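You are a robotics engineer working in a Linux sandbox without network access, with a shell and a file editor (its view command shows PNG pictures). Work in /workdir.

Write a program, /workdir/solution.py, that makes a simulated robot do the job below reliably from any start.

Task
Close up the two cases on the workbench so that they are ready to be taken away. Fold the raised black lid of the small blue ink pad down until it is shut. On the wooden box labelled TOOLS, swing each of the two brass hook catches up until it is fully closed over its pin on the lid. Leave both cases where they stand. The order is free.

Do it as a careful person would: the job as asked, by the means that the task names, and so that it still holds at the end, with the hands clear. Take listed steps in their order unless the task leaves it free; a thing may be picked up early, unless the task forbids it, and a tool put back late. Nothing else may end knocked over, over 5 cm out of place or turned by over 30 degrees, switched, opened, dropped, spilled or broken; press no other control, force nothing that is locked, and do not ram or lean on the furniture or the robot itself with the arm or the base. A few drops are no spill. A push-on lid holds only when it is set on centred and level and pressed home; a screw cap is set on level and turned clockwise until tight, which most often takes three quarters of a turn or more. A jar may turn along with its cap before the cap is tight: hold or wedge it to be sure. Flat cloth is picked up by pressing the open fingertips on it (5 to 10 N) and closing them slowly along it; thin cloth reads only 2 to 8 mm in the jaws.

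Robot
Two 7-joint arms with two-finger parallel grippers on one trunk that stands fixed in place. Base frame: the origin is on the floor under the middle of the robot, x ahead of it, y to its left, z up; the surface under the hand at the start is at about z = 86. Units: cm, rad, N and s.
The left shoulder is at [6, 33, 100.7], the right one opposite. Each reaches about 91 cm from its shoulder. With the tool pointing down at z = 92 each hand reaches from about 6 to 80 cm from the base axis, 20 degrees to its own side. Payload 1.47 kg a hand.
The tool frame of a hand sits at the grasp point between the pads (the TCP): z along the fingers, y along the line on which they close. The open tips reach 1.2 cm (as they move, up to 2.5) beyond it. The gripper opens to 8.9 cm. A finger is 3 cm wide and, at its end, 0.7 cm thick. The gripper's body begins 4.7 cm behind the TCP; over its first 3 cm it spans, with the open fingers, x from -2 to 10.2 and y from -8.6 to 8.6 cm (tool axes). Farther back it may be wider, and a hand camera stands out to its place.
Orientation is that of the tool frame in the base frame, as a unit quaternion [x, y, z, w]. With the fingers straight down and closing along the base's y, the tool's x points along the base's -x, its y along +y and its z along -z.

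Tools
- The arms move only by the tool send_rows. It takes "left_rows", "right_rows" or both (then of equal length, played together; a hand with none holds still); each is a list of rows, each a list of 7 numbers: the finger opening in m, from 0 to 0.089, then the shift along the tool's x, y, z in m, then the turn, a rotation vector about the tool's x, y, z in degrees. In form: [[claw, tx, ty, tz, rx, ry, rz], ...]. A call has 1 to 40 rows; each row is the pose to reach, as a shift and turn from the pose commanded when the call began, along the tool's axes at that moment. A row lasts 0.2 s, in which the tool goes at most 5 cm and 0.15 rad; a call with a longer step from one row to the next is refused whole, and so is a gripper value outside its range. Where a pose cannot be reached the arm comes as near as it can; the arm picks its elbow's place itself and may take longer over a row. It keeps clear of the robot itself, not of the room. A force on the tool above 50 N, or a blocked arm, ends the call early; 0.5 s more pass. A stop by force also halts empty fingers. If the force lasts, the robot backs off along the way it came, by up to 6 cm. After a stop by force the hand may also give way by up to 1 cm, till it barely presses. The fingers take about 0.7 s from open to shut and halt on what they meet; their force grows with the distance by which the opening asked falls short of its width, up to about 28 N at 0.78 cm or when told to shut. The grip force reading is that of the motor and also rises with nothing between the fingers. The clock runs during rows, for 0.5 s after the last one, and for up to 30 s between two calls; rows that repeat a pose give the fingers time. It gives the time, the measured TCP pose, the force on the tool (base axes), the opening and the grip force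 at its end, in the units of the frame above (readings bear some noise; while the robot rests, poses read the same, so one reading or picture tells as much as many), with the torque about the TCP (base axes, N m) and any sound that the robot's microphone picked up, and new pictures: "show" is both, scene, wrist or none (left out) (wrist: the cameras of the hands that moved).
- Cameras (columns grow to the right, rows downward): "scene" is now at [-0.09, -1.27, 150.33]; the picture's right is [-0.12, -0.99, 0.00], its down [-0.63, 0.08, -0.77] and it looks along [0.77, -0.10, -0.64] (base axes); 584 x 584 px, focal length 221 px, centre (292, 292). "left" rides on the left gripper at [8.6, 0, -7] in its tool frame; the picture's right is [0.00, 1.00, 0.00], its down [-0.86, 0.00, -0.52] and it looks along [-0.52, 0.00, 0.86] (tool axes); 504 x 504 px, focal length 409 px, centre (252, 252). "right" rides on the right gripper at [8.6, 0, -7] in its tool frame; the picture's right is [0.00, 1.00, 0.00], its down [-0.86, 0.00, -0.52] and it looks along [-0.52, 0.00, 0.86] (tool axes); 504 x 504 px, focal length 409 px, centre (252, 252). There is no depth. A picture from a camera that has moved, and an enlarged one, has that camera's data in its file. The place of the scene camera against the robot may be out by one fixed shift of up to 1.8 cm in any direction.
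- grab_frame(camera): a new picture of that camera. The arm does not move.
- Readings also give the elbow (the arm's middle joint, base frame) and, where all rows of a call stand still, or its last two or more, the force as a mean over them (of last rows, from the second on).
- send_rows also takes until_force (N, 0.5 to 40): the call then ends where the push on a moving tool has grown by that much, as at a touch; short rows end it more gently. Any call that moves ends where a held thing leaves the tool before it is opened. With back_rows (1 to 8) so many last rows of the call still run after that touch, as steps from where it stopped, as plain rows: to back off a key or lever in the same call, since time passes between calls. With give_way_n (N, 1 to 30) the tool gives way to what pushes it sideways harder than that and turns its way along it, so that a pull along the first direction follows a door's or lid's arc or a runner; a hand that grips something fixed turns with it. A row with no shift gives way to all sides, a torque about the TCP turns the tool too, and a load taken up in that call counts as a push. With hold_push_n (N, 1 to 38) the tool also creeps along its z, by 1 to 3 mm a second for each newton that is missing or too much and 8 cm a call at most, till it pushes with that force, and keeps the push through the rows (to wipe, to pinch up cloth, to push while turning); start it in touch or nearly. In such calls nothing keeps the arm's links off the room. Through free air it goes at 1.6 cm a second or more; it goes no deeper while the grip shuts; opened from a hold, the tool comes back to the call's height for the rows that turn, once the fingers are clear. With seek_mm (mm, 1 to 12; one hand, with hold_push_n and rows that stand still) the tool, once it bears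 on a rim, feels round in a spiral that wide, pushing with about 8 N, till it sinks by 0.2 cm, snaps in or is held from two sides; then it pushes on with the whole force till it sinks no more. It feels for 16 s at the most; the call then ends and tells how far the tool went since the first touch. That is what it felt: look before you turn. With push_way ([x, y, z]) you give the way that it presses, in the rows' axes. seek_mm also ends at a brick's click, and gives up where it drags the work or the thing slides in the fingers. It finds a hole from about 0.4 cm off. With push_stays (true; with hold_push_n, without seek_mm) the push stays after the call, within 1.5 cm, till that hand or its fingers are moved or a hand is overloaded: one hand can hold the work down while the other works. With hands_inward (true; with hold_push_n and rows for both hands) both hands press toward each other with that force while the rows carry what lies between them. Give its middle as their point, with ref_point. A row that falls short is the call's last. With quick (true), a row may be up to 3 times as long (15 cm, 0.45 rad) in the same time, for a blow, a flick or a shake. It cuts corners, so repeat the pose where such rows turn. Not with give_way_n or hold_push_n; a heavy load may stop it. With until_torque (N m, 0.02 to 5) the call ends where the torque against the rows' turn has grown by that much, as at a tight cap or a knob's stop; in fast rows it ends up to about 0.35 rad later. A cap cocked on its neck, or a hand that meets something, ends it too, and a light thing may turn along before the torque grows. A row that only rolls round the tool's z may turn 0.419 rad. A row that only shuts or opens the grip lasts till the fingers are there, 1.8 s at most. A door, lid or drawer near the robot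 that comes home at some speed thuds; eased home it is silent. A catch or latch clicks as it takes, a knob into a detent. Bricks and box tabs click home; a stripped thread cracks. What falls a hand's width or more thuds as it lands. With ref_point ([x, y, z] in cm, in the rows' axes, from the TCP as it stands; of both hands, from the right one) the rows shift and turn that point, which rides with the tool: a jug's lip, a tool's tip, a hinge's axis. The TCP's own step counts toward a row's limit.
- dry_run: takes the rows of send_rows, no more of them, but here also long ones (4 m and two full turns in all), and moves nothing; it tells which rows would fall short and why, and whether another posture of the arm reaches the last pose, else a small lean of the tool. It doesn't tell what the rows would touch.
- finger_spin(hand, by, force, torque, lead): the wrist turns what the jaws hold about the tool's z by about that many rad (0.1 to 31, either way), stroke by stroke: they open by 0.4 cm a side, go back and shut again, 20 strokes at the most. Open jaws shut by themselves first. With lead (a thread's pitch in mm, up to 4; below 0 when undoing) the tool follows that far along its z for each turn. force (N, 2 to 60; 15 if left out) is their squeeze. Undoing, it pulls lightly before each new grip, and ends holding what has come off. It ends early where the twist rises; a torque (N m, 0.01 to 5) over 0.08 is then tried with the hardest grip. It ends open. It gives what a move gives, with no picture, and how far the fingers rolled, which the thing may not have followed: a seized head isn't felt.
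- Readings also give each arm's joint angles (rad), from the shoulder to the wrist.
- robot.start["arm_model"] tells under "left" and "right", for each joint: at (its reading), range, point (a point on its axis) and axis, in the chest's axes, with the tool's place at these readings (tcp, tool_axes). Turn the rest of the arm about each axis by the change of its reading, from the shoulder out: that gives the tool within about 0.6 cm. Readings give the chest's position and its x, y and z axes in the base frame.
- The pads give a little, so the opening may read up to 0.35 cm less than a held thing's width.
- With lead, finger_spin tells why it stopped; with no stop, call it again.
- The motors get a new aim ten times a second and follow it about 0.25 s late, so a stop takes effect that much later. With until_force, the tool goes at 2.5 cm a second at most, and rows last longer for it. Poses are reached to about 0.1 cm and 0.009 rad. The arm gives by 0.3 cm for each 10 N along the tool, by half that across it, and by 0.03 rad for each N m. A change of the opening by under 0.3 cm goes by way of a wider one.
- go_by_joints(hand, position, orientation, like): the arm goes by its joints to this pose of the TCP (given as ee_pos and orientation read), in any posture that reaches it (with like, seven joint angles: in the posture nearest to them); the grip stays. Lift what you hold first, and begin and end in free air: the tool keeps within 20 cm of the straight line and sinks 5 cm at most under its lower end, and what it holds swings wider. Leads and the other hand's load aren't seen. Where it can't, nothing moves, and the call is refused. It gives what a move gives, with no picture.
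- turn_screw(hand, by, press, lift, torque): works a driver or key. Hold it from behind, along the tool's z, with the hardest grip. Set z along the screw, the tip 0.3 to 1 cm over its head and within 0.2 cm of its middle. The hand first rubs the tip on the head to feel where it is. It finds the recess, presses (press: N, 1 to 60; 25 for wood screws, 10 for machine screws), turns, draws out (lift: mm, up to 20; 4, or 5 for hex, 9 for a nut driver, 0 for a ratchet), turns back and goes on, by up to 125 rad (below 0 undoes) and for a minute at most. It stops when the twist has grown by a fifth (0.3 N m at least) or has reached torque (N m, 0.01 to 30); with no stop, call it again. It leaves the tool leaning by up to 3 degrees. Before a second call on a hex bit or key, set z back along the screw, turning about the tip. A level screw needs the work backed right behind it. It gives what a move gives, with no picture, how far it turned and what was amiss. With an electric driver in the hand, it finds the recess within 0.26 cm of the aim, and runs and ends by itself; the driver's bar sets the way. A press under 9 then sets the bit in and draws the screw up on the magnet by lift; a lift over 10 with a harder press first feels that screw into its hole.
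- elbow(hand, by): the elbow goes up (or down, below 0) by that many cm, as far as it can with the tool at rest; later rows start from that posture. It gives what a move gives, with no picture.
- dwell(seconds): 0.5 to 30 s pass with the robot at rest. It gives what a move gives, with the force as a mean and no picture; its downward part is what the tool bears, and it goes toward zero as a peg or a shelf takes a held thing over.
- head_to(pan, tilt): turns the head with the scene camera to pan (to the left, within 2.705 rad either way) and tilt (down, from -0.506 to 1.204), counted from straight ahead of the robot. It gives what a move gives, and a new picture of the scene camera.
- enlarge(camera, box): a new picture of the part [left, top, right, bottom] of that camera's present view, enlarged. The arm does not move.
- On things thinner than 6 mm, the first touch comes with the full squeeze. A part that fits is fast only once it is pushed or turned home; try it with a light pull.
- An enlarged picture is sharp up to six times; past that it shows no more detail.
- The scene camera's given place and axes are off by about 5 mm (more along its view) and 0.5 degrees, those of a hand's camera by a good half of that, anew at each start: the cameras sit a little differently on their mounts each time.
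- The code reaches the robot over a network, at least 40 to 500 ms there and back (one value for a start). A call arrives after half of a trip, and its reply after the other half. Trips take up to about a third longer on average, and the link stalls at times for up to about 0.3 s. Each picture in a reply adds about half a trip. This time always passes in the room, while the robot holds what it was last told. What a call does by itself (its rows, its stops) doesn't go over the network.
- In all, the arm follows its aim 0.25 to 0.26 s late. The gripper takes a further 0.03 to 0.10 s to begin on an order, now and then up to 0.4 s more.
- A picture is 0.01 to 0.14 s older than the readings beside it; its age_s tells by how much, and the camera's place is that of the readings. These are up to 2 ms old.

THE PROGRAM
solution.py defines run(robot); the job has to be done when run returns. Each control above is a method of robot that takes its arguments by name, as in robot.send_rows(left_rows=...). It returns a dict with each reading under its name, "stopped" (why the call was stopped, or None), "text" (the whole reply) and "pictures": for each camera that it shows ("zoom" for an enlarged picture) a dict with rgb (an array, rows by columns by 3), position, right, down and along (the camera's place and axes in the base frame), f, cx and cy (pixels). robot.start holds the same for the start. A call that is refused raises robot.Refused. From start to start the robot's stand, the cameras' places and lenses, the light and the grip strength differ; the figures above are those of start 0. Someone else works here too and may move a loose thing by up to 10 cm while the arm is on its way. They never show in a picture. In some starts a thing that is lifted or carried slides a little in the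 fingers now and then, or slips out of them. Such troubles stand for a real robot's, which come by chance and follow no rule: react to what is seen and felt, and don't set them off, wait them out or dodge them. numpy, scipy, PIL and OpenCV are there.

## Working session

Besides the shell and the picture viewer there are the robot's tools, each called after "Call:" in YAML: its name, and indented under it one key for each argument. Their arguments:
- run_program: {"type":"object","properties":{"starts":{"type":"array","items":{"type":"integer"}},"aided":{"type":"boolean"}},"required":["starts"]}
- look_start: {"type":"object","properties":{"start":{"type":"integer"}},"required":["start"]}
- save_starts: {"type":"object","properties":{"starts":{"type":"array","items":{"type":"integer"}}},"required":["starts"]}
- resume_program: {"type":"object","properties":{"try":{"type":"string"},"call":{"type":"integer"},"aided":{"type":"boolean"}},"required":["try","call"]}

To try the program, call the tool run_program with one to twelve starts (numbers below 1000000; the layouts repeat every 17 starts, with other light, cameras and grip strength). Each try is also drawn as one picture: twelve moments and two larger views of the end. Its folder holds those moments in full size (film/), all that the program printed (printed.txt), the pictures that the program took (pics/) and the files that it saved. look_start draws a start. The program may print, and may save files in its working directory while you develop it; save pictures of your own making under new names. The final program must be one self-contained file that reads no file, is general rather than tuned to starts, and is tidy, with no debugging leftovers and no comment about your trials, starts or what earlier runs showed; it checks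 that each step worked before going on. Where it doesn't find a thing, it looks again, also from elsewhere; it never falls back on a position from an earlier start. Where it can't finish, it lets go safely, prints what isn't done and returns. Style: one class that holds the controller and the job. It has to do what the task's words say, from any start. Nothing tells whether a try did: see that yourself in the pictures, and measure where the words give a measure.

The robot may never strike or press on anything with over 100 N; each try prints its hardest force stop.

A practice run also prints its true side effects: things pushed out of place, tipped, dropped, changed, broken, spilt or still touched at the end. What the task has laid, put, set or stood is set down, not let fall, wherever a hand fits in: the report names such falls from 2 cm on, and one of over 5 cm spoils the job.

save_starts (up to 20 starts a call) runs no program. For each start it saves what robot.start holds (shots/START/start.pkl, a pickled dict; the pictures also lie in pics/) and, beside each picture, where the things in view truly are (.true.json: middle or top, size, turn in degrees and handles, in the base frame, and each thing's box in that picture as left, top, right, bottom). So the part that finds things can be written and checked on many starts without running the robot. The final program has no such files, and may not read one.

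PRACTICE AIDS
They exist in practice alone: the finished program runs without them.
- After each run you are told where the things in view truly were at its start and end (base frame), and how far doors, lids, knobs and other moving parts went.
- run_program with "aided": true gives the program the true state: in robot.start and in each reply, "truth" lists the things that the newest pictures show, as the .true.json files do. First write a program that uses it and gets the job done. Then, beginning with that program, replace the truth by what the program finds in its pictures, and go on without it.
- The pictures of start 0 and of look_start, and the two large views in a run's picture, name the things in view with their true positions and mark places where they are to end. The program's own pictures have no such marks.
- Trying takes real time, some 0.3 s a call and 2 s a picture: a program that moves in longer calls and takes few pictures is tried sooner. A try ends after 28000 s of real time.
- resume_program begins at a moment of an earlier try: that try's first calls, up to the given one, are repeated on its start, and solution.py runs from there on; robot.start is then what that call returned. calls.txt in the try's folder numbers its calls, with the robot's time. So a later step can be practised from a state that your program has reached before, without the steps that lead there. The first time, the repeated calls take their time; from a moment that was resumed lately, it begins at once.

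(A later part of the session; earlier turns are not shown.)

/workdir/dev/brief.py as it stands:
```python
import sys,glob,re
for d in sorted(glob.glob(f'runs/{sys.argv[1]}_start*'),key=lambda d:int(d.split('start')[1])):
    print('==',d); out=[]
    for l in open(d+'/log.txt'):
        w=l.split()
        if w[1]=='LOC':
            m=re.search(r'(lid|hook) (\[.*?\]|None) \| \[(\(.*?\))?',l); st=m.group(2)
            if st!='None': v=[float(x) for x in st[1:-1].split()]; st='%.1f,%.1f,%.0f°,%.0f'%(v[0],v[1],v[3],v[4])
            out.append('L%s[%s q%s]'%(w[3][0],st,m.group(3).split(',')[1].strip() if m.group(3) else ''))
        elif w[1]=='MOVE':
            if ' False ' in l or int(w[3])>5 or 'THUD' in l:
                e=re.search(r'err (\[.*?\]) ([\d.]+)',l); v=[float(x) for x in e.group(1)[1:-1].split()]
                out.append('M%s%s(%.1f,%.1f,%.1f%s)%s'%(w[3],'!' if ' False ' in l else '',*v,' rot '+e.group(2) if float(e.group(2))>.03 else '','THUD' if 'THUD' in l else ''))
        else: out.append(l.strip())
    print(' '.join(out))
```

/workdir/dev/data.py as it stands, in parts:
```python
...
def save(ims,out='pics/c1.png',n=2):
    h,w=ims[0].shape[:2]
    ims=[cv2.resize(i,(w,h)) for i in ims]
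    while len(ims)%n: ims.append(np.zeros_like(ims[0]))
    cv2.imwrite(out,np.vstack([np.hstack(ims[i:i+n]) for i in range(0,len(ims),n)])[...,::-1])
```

Call:
run_program:
  starts: [1700,2381,5102,17003,34004,85005,170006,255007,340008,510009,680010,850011]

```text
start 1700: the program ran to its end; ended at 135 s after 43 calls; force stops 0; side effects: none; picture: runs/025_start1700/film.png
truly, at the start (base frame, cm): ink pad lid middle [42.0, -0.5, 91.5], turned to 100.2 degrees (shut 0.0, open 150.0); left tool box catch middle [57.7, 12.1, 99.6], turned to 70.0 degrees (shut 0.0, open 70.0); right tool box catch middle [57.7, -18.1, 99.6], turned to 70.0 degrees (shut 0.0, open 70.0); ink pad middle [42.0, -5.0, 86.8], turned 0.0 degrees; tool box lid middle [67.9, -3.0, 103.5], turned to -0.0 degrees (shut 0.0, open 105.0)
truly, at the end (base frame, cm): ink pad lid middle [42.0, -5.1, 87.7], turned to -0.0 degrees (shut 0.0, open 150.0); left tool box catch middle [57.8, 10.2, 101.9], turned to 0.0 degrees (shut 0.0, open 70.0); right tool box catch middle [57.8, -16.2, 101.9], turned to 0.0 degrees (shut 0.0, open 70.0); ink pad middle [42.0, -4.9, 86.8], turned 0.0 degrees
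truly, parts that move: ink pad lid turns from 0 (shut) to 150 (open) degrees: 100.2 at the start, -0 to 100.2 on the way, -0 at the end; left tool box catch turns from 0 (shut) to 70 (open) degrees: 70 at the start, -0 to 70 on the way, 0 at the end; right tool box catch turns from 0 (shut) to 70 (open) degrees: 70 at the start, -0 to 70 on the way, 0 at the end; tool box lid turns from 0 (shut) to 105 (open) degrees: -0 at the start, -0 to -0 on the way, -0 at the end
ink pad lid: shut
right hook: shut
left hook: shut

start 2381: the program ran to its end; ended at 135 s after 43 calls; force stops 0; side effects: none; picture: runs/025_start2381/film.png
truly, at the start (base frame, cm): ink pad lid middle [42.0, 9.5, 91.5], turned to 100.2 degrees (shut 0.0, open 150.0); left tool box catch middle [57.7, 22.1, 99.6], turned to 70.0 degrees (shut 0.0, open 70.0); right tool box catch middle [57.7, -8.1, 99.6], turned to 70.0 degrees (shut 0.0, open 70.0); ink pad middle [42.0, 5.0, 86.8], turned 0.0 degrees; tool box lid middle [67.9, 7.0, 103.5], turned to -0.0 degrees (shut 0.0, open 105.0); tool box middle [68.4, 7.0, 94.5], turned -90.0 degrees
truly, at the end (base frame, cm): ink pad lid middle [41.9, 4.9, 87.7], turned to -0.0 degrees (shut 0.0, open 150.0); left tool box catch middle [57.7, 20.2, 101.9], turned to 0.0 degrees (shut 0.0, open 70.0); right tool box catch middle [57.7, -6.2, 101.9], turned to 0.0 degrees (shut 0.0, open 70.0); tool box lid middle [67.9, 7.0, 103.5], turned to -0.0 degrees (shut 0.0, open 105.0); ink pad middle [41.9, 5.1, 86.8], turned 0.0 degrees
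truly, parts that move: ink pad lid turns from 0 (shut) to 150 (open) degrees: 100.2 at the start, -0 to 100.2 on the way, -0 at the end; left tool box catch turns from 0 (shut) to 70 (open) degrees: 70 at the start, -0 to 70 on the way, 0 at the end; right tool box catch turns from 0 (shut) to 70 (open) degrees: 70 at the start, -0 to 70 on the way, 0 at the end; tool box lid turns from 0 (shut) to 105 (open) degrees: -0 at the start, -0 to -0 on the way, -0 at the end
ink pad lid: shut
right hook: shut
left hook: shut

start 5102: the program ran to its end; ended at 131 s after 43 calls; force stops 0; side effects: none; picture: runs/025_start5102/film.png
truly, at the start (base frame, cm): ink pad lid middle [42.0, 4.5, 91.5], turned to 100.2 degrees (shut 0.0, open 150.0); left tool box catch middle [57.7, 17.1, 99.6], turned to 70.0 degrees (shut 0.0, open 70.0); right tool box catch middle [57.7, -13.1, 99.6], turned to 70.0 degrees (shut 0.0, open 70.0); tool box lid middle [67.9, 2.0, 103.5], turned to -0.0 degrees (shut 0.0, open 105.0); ink pad middle [42.0, 0.0, 86.8], turned 0.0 degrees
truly, at the end (base frame, cm): ink pad lid middle [41.9, 0.0, 87.7], turned to -0.0 degrees (shut 0.0, open 150.0); left tool box catch middle [57.7, 15.2, 101.9], turned to 0.0 degrees (shut 0.0, open 70.0); right tool box catch middle [57.7, -11.2, 101.9], turned to 0.0 degrees (shut 0.0, open 70.0)
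truly, parts that move: ink pad lid turns from 0 (shut) to 150 (open) degrees: 100.2 at the start, -0 to 100.2 on the way, -0 at the end; left tool box catch turns from 0 (shut) to 70 (open) degrees: 70 at the start, -0 to 70 on the way, 0 at the end; right tool box catch turns from 0 (shut) to 70 (open) degrees: 70 at the start, -0 to 70 on the way, 0 at the end; tool box lid turns from 0 (shut) to 105 (open) degrees: -0 at the start, -0 to -0 on the way, -0 at the end
ink pad lid: shut
right hook: shut
left hook: shut

start 17003: the program ran to its end; ended at 158 s after 43 calls; force stops 0; side effects: none; picture: runs/025_start17003/film.png
truly, at the start (base frame, cm): ink pad lid middle [42.0, -0.5, 91.5], turned to 100.2 degrees (shut 0.0, open 150.0); left tool box catch middle [57.7, 12.0, 99.6], turned to 70.0 degrees (shut 0.0, open 70.0); right tool box catch middle [57.7, -18.1, 99.6], turned to 70.0 degrees (shut 0.0, open 70.0); ink pad middle [42.0, -5.0, 86.8], turned 0.0 degrees; tool box lid middle [67.9, -3.0, 103.5], turned to -0.0 degrees (shut 0.0, open 105.0); tool box middle [68.4, -3.0, 94.5], turned -90.0 degrees
truly, at the end (base frame, cm): ink pad lid middle [42.0, -5.2, 87.7], turned to -0.0 degrees (shut 0.0, open 150.0); left tool box catch middle [57.7, 10.2, 101.9], turned to 0.0 degrees (shut 0.0, open 70.0); right tool box catch middle [57.7, -16.2, 101.9], turned to 0.0 degrees (shut 0.0, open 70.0); ink pad middle [42.0, -4.9, 86.8], turned 0.0 degrees
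truly, parts that move: ink pad lid turns from 0 (shut) to 150 (open) degrees: 100.2 at the start, -0 to 100.2 on the way, -0 at the end; left tool box catch turns from 0 (shut) to 70 (open) degrees: 70 at the start, -0 to 70 on the way, 0 at the end; right tool box catch turns from 0 (shut) to 70 (open) degrees: 70 at the start, -0 to 70 on the way, 0 at the end; tool box lid turns from 0 (shut) to 105 (open) degrees: -0 at the start, -0 to -0 on the way, -0 at the end
ink pad lid: shut
right hook: shut
left hook: shut

start 34004: the program ran to its end; ended at 138 s after 43 calls; force stops 0; side effects: none; picture: runs/025_start34004/film.png
truly, at the start (base frame, cm): ink pad lid middle [42.0, 9.5, 91.5], turned to 100.2 degrees (shut 0.0, open 150.0); left tool box catch middle [57.7, 22.0, 99.6], turned to 70.0 degrees (shut 0.0, open 70.0); right tool box catch middle [57.7, -8.1, 99.6], turned to 70.0 degrees (shut 0.0, open 70.0); ink pad middle [42.0, 5.0, 86.8], turned 0.0 degrees; tool box lid middle [67.9, 7.0, 103.5], turned to -0.0 degrees (shut 0.0, open 105.0); tool box middle [68.4, 7.0, 94.5], turned -90.0 degrees
truly, at the end (base frame, cm): ink pad lid middle [42.0, 4.8, 87.7], turned to -0.0 degrees (shut 0.0, open 150.0); left tool box catch middle [57.7, 20.2, 101.9], turned to 0.0 degrees (shut 0.0, open 70.0); right tool box catch middle [57.7, -6.2, 101.9], turned to 0.0 degrees (shut 0.0, open 70.0); tool box lid middle [67.9, 7.0, 103.5], turned to -0.0 degrees (shut 0.0, open 105.0); ink pad middle [42.0, 5.1, 86.8], turned 0.0 degrees
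truly, parts that move: ink pad lid turns from 0 (shut) to 150 (open) degrees: 100.2 at the start, -0 to 100.2 on the way, -0 at the end; left tool box catch turns from 0 (shut) to 70 (open) degrees: 70 at the start, -0 to 70 on the way, 0 at the end; right tool box catch turns from 0 (shut) to 70 (open) degrees: 70 at the start, -0 to 70 on the way, 0 at the end; tool box lid turns from 0 (shut) to 105 (open) degrees: -0 at the start, -0 to -0 on the way, -0 at the end
ink pad lid: shut
right hook: shut
left hook: shut

start 85005: the program ran to its end; ended at 139 s after 43 calls; force stops 0; side effects: none; picture: runs/025_start85005/film.png
truly, at the start (base frame, cm): ink pad lid middle [42.0, 4.5, 91.5], turned to 100.2 degrees (shut 0.0, open 150.0); left tool box catch middle [57.7, 17.0, 99.6], turned to 70.0 degrees (shut 0.0, open 70.0); right tool box catch middle [57.7, -13.1, 99.6], turned to 70.0 degrees (shut 0.0, open 70.0); ink pad middle [42.0, 0.0, 86.8], turned 0.0 degrees; tool box lid middle [67.9, 2.0, 103.5], turned to -0.0 degrees (shut 0.0, open 105.0)
truly, at the end (base frame, cm): ink pad lid middle [41.9, -0.1, 87.7], turned to -0.0 degrees (shut 0.0, open 150.0); left tool box catch middle [57.8, 15.2, 101.9], turned to 0.0 degrees (shut 0.0, open 70.0); right tool box catch middle [57.7, -11.2, 101.9], turned to 0.0 degrees (shut 0.0, open 70.0)
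truly, parts that move: ink pad lid turns from 0 (shut) to 150 (open) degrees: 100.2 at the start, -0 to 100.2 on the way, -0 at the end; left tool box catch turns from 0 (shut) to 70 (open) degrees: 70 at the start, -0 to 70 on the way, 0 at the end; right tool box catch turns from 0 (shut) to 70 (open) degrees: 70 at the start, -0 to 70 on the way, 0 at the end; tool box lid turns from 0 (shut) to 105 (open) degrees: -0 at the start, -0 to -0 on the way, -0 at the end
ink pad lid: shut
right hook: shut
left hook: shut

start 170006: the program ran to its end; ended at 135 s after 43 calls; force stops 0; side effects: none; picture: runs/025_start170006/film.png
truly, at the start (base frame, cm): ink pad lid middle [42.0, -0.5, 91.5], turned to 100.2 degrees (shut 0.0, open 150.0); left tool box catch middle [57.7, 12.1, 99.6], turned to 70.0 degrees (shut 0.0, open 70.0); right tool box catch middle [57.7, -18.1, 99.6], turned to 70.0 degrees (shut 0.0, open 70.0); ink pad middle [42.0, -5.0, 86.8], turned 0.0 degrees; tool box lid middle [67.9, -3.0, 103.5], turned to -0.0 degrees (shut 0.0, open 105.0); tool box middle [68.4, -3.0, 94.5], turned -90.0 degrees
truly, at the end (base frame, cm): ink pad lid middle [41.9, -5.0, 87.7], turned to -0.0 degrees (shut 0.0, open 150.0); left tool box catch middle [57.7, 10.2, 101.9], turned to 0.0 degrees (shut 0.0, open 70.0); right tool box catch middle [57.7, -16.2, 101.9], turned to 0.0 degrees (shut 0.0, open 70.0); ink pad middle [41.9, -4.7, 86.8], turned 0.0 degrees
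truly, parts that move: ink pad lid turns from 0 (shut) to 150 (open) degrees: 100.2 at the start, -0 to 100.2 on the way, -0 at the end; left tool box catch turns from 0 (shut) to 70 (open) degrees: 70 at the start, -0 to 70 on the way, 0 at the end; right tool box catch turns from 0 (shut) to 70 (open) degrees: 70 at the start, -0 to 70 on the way, 0 at the end; tool box lid turns from 0 (shut) to 105 (open) degrees: -0 at the start, -0 to -0 on the way, -0 at the end
ink pad lid: shut
right hook: shut
left hook: shut

start 255007: the program ran to its end; ended at 151 s after 43 calls; force stops 0; side effects: none; picture: runs/025_start255007/film.png
truly, at the start (base frame, cm): ink pad lid middle [42.0, 9.5, 91.5], turned to 100.2 degrees (shut 0.0, open 150.0); left tool box catch middle [57.7, 22.1, 99.6], turned to 70.0 degrees (shut 0.0, open 70.0); right tool box catch middle [57.7, -8.1, 99.6], turned to 70.0 degrees (shut 0.0, open 70.0); ink pad middle [42.0, 5.0, 86.8], turned 0.0 degrees; tool box lid middle [67.9, 7.0, 103.5], turned to -0.0 degrees (shut 0.0, open 105.0); tool box middle [68.4, 7.0, 94.5], turned -90.0 degrees
truly, at the end (base frame, cm): ink pad lid middle [42.0, 4.8, 87.7], turned to -0.0 degrees (shut 0.0, open 150.0); left tool box catch middle [57.7, 20.2, 101.9], turned to 0.0 degrees (shut 0.0, open 70.0); right tool box catch middle [57.7, -6.2, 101.9], turned to 0.0 degrees (shut 0.0, open 70.0); tool box lid middle [67.9, 7.0, 103.5], turned to -0.0 degrees (shut 0.0, open 105.0); ink pad middle [42.0, 5.1, 86.8], turned 0.0 degrees
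truly, parts that move: ink pad lid turns from 0 (shut) to 150 (open) degrees: 100.2 at the start, -0 to 100.2 on the way, -0 at the end; left tool box catch turns from 0 (shut) to 70 (open) degrees: 70 at the start, -0 to 70 on the way, 0 at the end; right tool box catch turns from 0 (shut) to 70 (open) degrees: 70 at the start, -0 to 70 on the way, 0 at the end; tool box lid turns from 0 (shut) to 105 (open) degrees: -0 at the start, -0 to -0 on the way, -0 at the end
ink pad lid: shut
right hook: shut
left hook: shut

start 340008: the program ran to its end; ended at 138 s after 43 calls; force stops 0; side effects: none; picture: runs/025_start340008/film.png
truly, at the start (base frame, cm): ink pad lid middle [42.0, 4.5, 91.5], turned to 100.2 degrees (shut 0.0, open 150.0); left tool box catch middle [57.7, 17.1, 99.6], turned to 70.0 degrees (shut 0.0, open 70.0); right tool box catch middle [57.7, -13.1, 99.6], turned to 70.0 degrees (shut 0.0, open 70.0); ink pad middle [42.0, 0.0, 86.8], turned 0.0 degrees; tool box lid middle [67.9, 2.0, 103.5], turned to -0.0 degrees (shut 0.0, open 105.0); tool box middle [68.4, 2.0, 94.5], turned -90.0 degrees
truly, at the end (base frame, cm): ink pad lid middle [42.0, -0.2, 87.7], turned to -0.0 degrees (shut 0.0, open 150.0); left tool box catch middle [57.7, 15.2, 101.9], turned to 0.0 degrees (shut 0.0, open 70.0); right tool box catch middle [57.7, -11.2, 101.9], turned to 0.0 degrees (shut 0.0, open 70.0)
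truly, parts that move: ink pad lid turns from 0 (shut) to 150 (open) degrees: 100.2 at the start, -0 to 100.2 on the way, -0 at the end; left tool box catch turns from 0 (shut) to 70 (open) degrees: 70 at the start, -0 to 70 on the way, 0 at the end; right tool box catch turns from 0 (shut) to 70 (open) degrees: 70 at the start, -0 to 70 on the way, 0 at the end; tool box lid turns from 0 (shut) to 105 (open) degrees: -0 at the start, -0 to -0 on the way, -0 at the end
ink pad lid: shut
right hook: shut
left hook: shut

start 510009: the program ran to its end; ended at 147 s after 43 calls; force stops 0; side effects: none; picture: runs/025_start510009/film.png
truly, at the start (base frame, cm): ink pad lid middle [42.0, 9.5, 91.5], turned to 100.2 degrees (shut 0.0, open 150.0); left tool box catch middle [57.7, 22.0, 99.6], turned to 70.0 degrees (shut 0.0, open 70.0); right tool box catch middle [57.7, -8.1, 99.6], turned to 70.0 degrees (shut 0.0, open 70.0); ink pad middle [42.0, 5.0, 86.8], turned 0.0 degrees; tool box lid middle [67.9, 7.0, 103.5], turned to -0.0 degrees (shut 0.0, open 105.0); tool box middle [68.4, 7.0, 94.5], turned -90.0 degrees
truly, at the end (base frame, cm): ink pad lid middle [42.0, 4.9, 87.7], turned to -0.0 degrees (shut 0.0, open 150.0); left tool box catch middle [57.7, 20.2, 101.9], turned to 0.0 degrees (shut 0.0, open 70.0); right tool box catch middle [57.7, -6.2, 101.9], turned to 0.0 degrees (shut 0.0, open 70.0); tool box lid middle [67.9, 7.0, 103.5], turned to -0.0 degrees (shut 0.0, open 105.0); ink pad middle [42.0, 5.1, 86.8], turned 0.0 degrees
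truly, parts that move: ink pad lid turns from 0 (shut) to 150 (open) degrees: 100.2 at the start, -0 to 100.2 on the way, -0 at the end; left tool box catch turns from 0 (shut) to 70 (open) degrees: 70 at the start, -0 to 70 on the way, 0 at the end; right tool box catch turns from 0 (shut) to 70 (open) degrees: 70 at the start, -0 to 70 on the way, 0 at the end; tool box lid turns from 0 (shut) to 105 (open) degrees: -0 at the start, -0 to -0 on the way, -0 at the end
ink pad lid: shut
right hook: shut
left hook: shut

start 680010: the program ran to its end; ended at 136 s after 43 calls; force stops 0; side effects: none; picture: runs/025_start680010/film.png
truly, at the start (base frame, cm): ink pad lid middle [42.0, 4.5, 91.5], turned to 100.2 degrees (shut 0.0, open 150.0); left tool box catch middle [57.7, 17.0, 99.6], turned to 70.0 degrees (shut 0.0, open 70.0); right tool box catch middle [57.7, -13.1, 99.6], turned to 70.0 degrees (shut 0.0, open 70.0); ink pad middle [42.0, 0.0, 86.8], turned 0.0 degrees; tool box lid middle [67.9, 2.0, 103.5], turned to -0.0 degrees (shut 0.0, open 105.0)
truly, at the end (base frame, cm): ink pad lid middle [42.0, 0.0, 87.7], turned to -0.0 degrees (shut 0.0, open 150.0); left tool box catch middle [57.7, 15.2, 101.9], turned to 0.0 degrees (shut 0.0, open 70.0); right tool box catch middle [57.7, -11.2, 101.9], turned to 0.0 degrees (shut 0.0, open 70.0)
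truly, parts that move: ink pad lid turns from 0 (shut) to 150 (open) degrees: 100.2 at the start, -0 to 100.2 on the way, -0 at the end; left tool box catch turns from 0 (shut) to 70 (open) degrees: 70 at the start, -0 to 70 on the way, 0 at the end; right tool box catch turns from 0 (shut) to 70 (open) degrees: 70 at the start, -0 to 70 on the way, 0 at the end; tool box lid turns from 0 (shut) to 105 (open) degrees: -0 at the start, -0 to -0 on the way, -0 at the end
ink pad lid: shut
right hook: shut
left hook: shut

start 850011: the program ran to its end; ended at 142 s after 43 calls; force stops 0; side effects: none; picture: runs/025_start850011/film.png
truly, at the start (base frame, cm): ink pad lid middle [42.0, 9.5, 91.5], turned to 100.2 degrees (shut 0.0, open 150.0); left tool box catch middle [57.7, 22.1, 99.6], turned to 70.0 degrees (shut 0.0, open 70.0); right tool box catch middle [57.7, -8.1, 99.6], turned to 70.0 degrees (shut 0.0, open 70.0); ink pad middle [42.0, 5.0, 86.8], turned 0.0 degrees; tool box lid middle [67.9, 7.0, 103.5], turned to -0.0 degrees (shut 0.0, open 105.0); tool box middle [68.4, 7.0, 94.5], turned -90.0 degrees
truly, at the end (base frame, cm): ink pad lid middle [42.0, 4.9, 87.7], turned to -0.0 degrees (shut 0.0, open 150.0); left tool box catch middle [57.7, 20.2, 101.9], turned to 0.0 degrees (shut 0.0, open 70.0); right tool box catch middle [57.7, -6.2, 101.9], turned to 0.0 degrees (shut 0.0, open 70.0); tool box lid middle [67.9, 7.0, 103.5], turned to -0.0 degrees (shut 0.0, open 105.0); ink pad middle [42.0, 5.2, 86.8], turned 0.0 degrees
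truly, parts that move: ink pad lid turns from 0 (shut) to 150 (open) degrees: 100.2 at the start, -0 to 100.2 on the way, -0 at the end; left tool box catch turns from 0 (shut) to 70 (open) degrees: 70 at the start, -0 to 70 on the way, 0 at the end; right tool box catch turns from 0 (shut) to 70 (open) degrees: 70 at the start, -0 to 70 on the way, 0 at the end; tool box lid turns from 0 (shut) to 105 (open) degrees: -0 at the start, -0 to -0 on the way, -0 at the end
ink pad lid: shut
right hook: shut
left hook: shut
```

```bash
cd /workdir; ls runs/025_start1700/pics/*.png | xargs -n1 basename | tr '\n' ' '
python3 - <<'EOF'
import glob
from PIL import Image
ds=sorted(glob.glob('runs/025_start*'),key=lambda d:int(d.split('start')[1]))
W=200
sheet=Image.new('RGB',(6*W,6*W))
for i,d in enumerate(ds):
    R=sorted(glob.glob(d+'/pics/*_right.png')); L=sorted(glob.glob(d+'/pics/*_left.png'))
    for j,(f,box) in enumerate(((R[-4],(60,60,444,444)),(R[-1],(150,120,410,380)),(L[-1],(94,120,354,380)))):
        sheet.paste(Image.open(f).crop(box).rotate(180).resize((W,W)),(((i%2)*3+j)*W,(i//2)*W))
sheet.save('dev/ends.png')
EOF
```

```text
000_left.png 000_right.png 000_scene.png 003_scene.png 004_zoom.png 006_right.png 009_right.png 018_right.png 021_scene.png 022_zoom.png 024_right.png 027_right.png 037_right.png 040_scene.png 041_zoom.png 044_left.png 047_left.png 056_left.png 
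```

View /workdir/dev/ends.png

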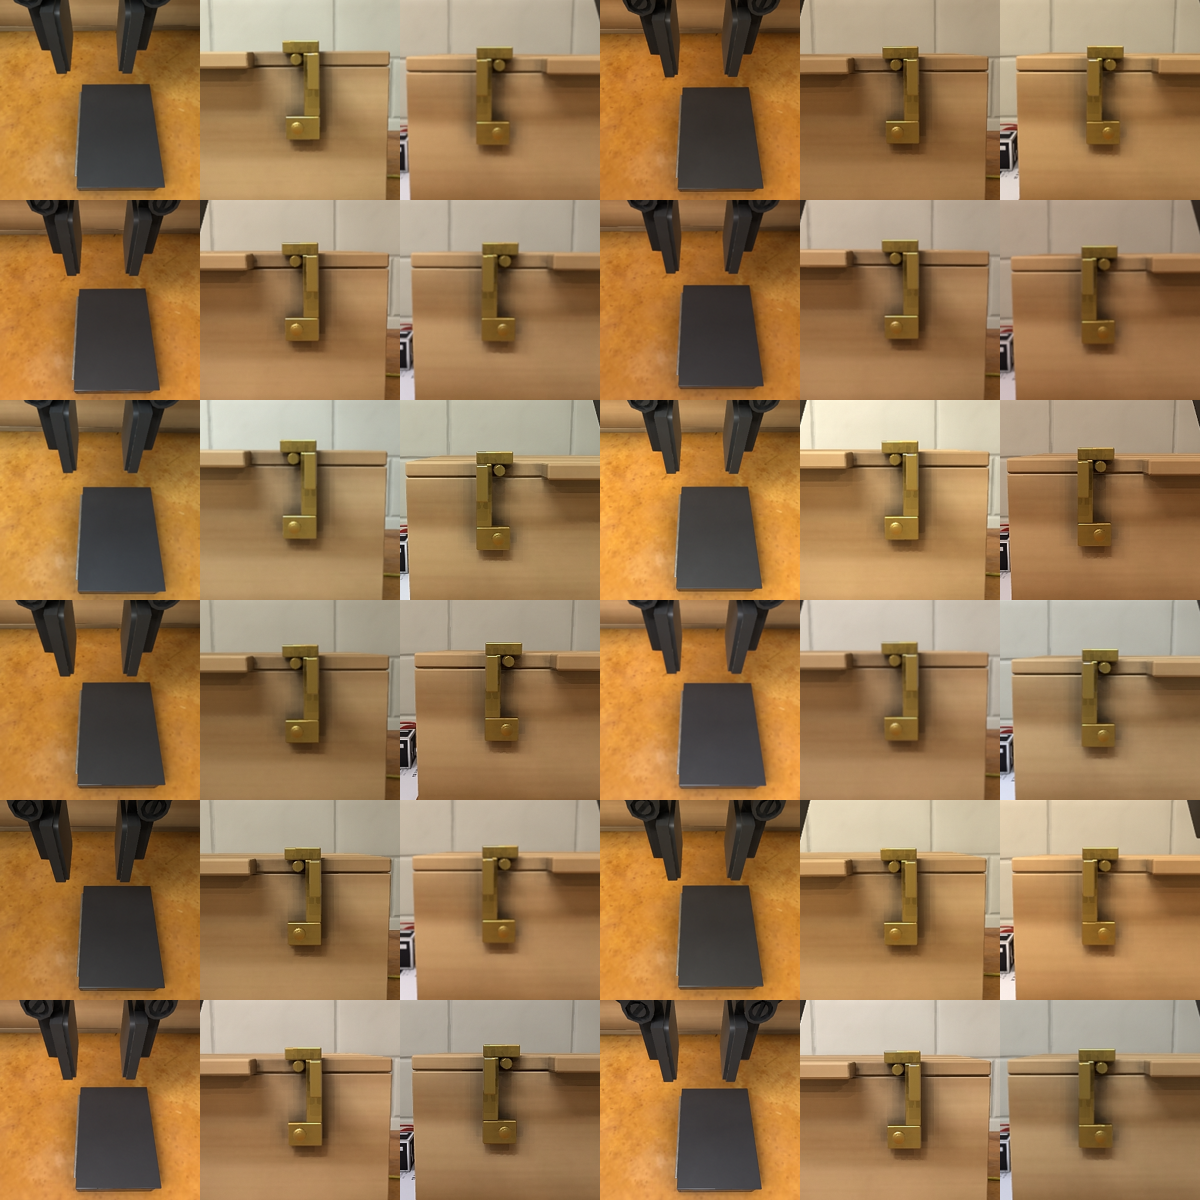

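View /workdir/runs/025_start850011/film.png

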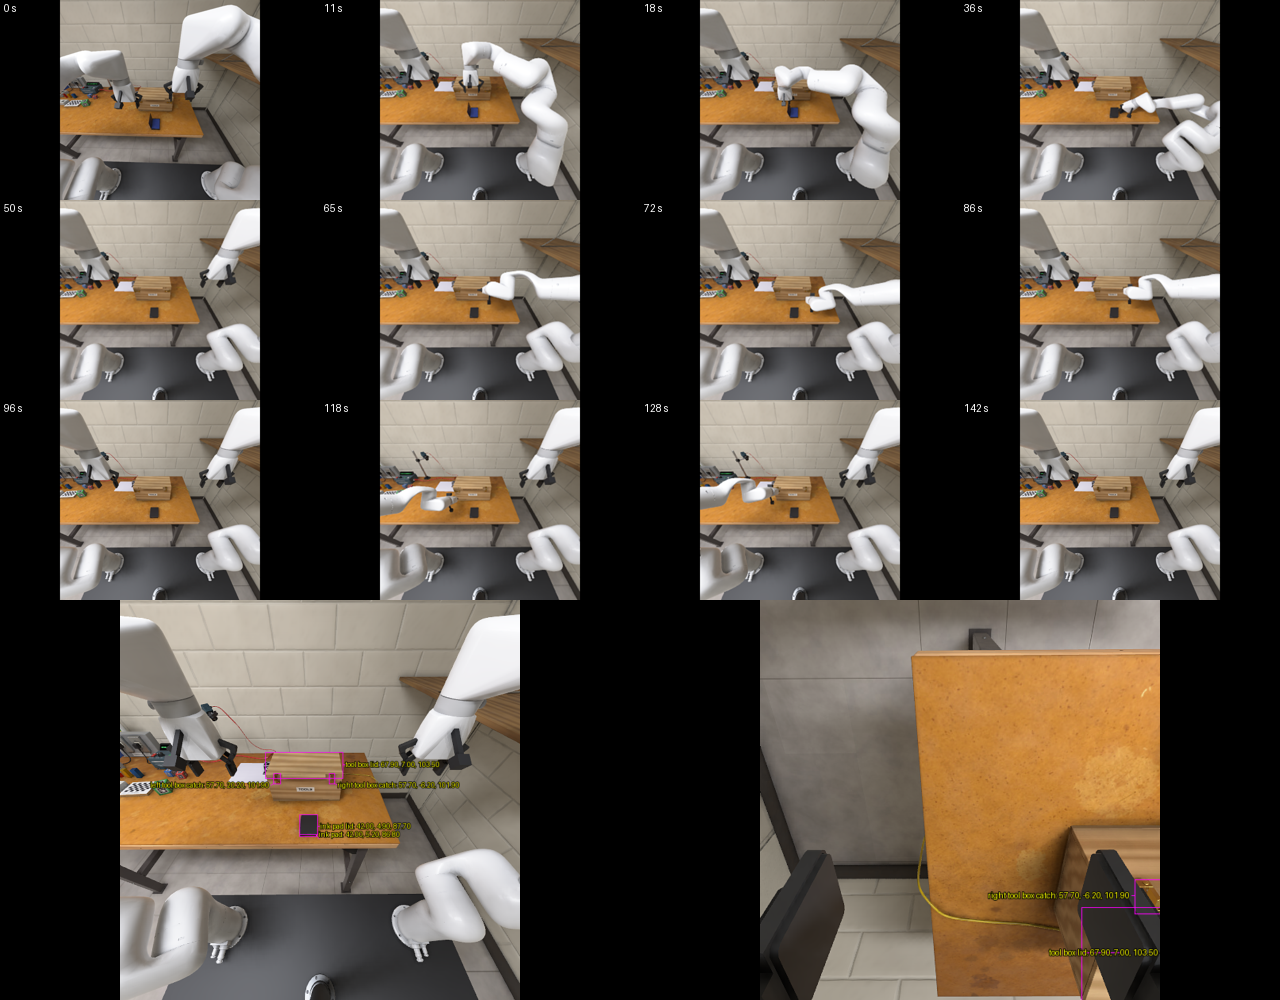

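```bash
cd /workdir; (cat dev/final.py dev/logwrap.py; echo "CONFIGS=[(0,0,0,0),(0,5,8.5,0),(0,0,0,0)]"; cat dev/prologue.py) > solution.py; python3 -m py_compile solution.py
```

```text
(no output)
```

Call:
run_program:
  starts: [33]

```text
start 33: the program ran to its end; ended at 204 s after 64 calls; force stops 0; side effects: ink pad was pushed out of place; picture: runs/026_start33/film.png
truly, at the start (base frame, cm): ink pad lid middle [42.0, 4.5, 91.5], turned to 100.2 degrees (shut 0.0, open 150.0); left tool box catch middle [57.7, 17.1, 99.6], turned to 70.0 degrees (shut 0.0, open 70.0); right tool box catch middle [57.7, -13.1, 99.6], turned to 70.0 degrees (shut 0.0, open 70.0); ink pad middle [42.0, 0.0, 86.8], turned 0.0 degrees; tool box lid middle [67.9, 2.0, 103.5], turned to -0.0 degrees (shut 0.0, open 105.0)
truly, at the end (base frame, cm): ink pad lid middle [47.0, 7.9, 87.7], turned to -0.0 degrees (shut 0.0, open 150.0); left tool box catch middle [57.7, 15.2, 101.9], turned to 0.0 degrees (shut 0.0, open 70.0); right tool box catch middle [57.7, -11.2, 101.9], turned to 0.0 degrees (shut 0.0, open 70.0); ink pad middle [47.0, 8.1, 86.8], turned -1.0 degrees
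truly, parts that move: ink pad lid turns from 0 (shut) to 150 (open) degrees: 100.2 at the start, -0 to 101.1 on the way, -0 at the end; left tool box catch turns from 0 (shut) to 70 (open) degrees: 70 at the start, -0 to 70 on the way, 0 at the end; right tool box catch turns from 0 (shut) to 70 (open) degrees: 70 at the start, -0 to 70 on the way, 0 at the end; tool box lid turns from 0 (shut) to 105 (open) degrees: -0 at the start, -0 to -0 on the way, -0 at the end
CONFIG 0 5 8.5 0
True
ink pad lid: shut
right hook: shut
left hook: shut
```

```bash
cd /workdir; cp dev/final.py solution.py; md5sum solution.py; python3 dev/brief.py 026 | cut -c1-420
```

```text
2c22698a669487ff16e694129b961fac  solution.py
== runs/026_start33
Li[48.8,12.0,0°,102 q0.68] M1!(-1.0,-2.4,0.6) Li[47.2,11.6,-0°,102 q0.69] Li[47.2,11.6,-0°,101 q0.7] M37(-0.1,-0.0,0.0) Li[47.3,11.8,-1°,0 q0.8] Lr[59.7,-10.4,0°,72 q0.4] Lr[58.8,-10.6,0°,72 q0.56] Lr[58.6,-10.6,0°,70 q0.66] M1!(-1.8,0.0,0.0) M18(-0.0,0.1,0.0) M17!(-0.1,-1.2,-0.1) Lr[58.7,-10.6,0°,0 q0.64] Ll[59.4,14.6,0°,70 q0.37] Ll[58.8,14.1,-0°,70 q0.54] Ll[59.1,14.1,-1°,69 q0.63] M1!(-2.3,-0.1,0.0) M18(0.1,-0.1,
```

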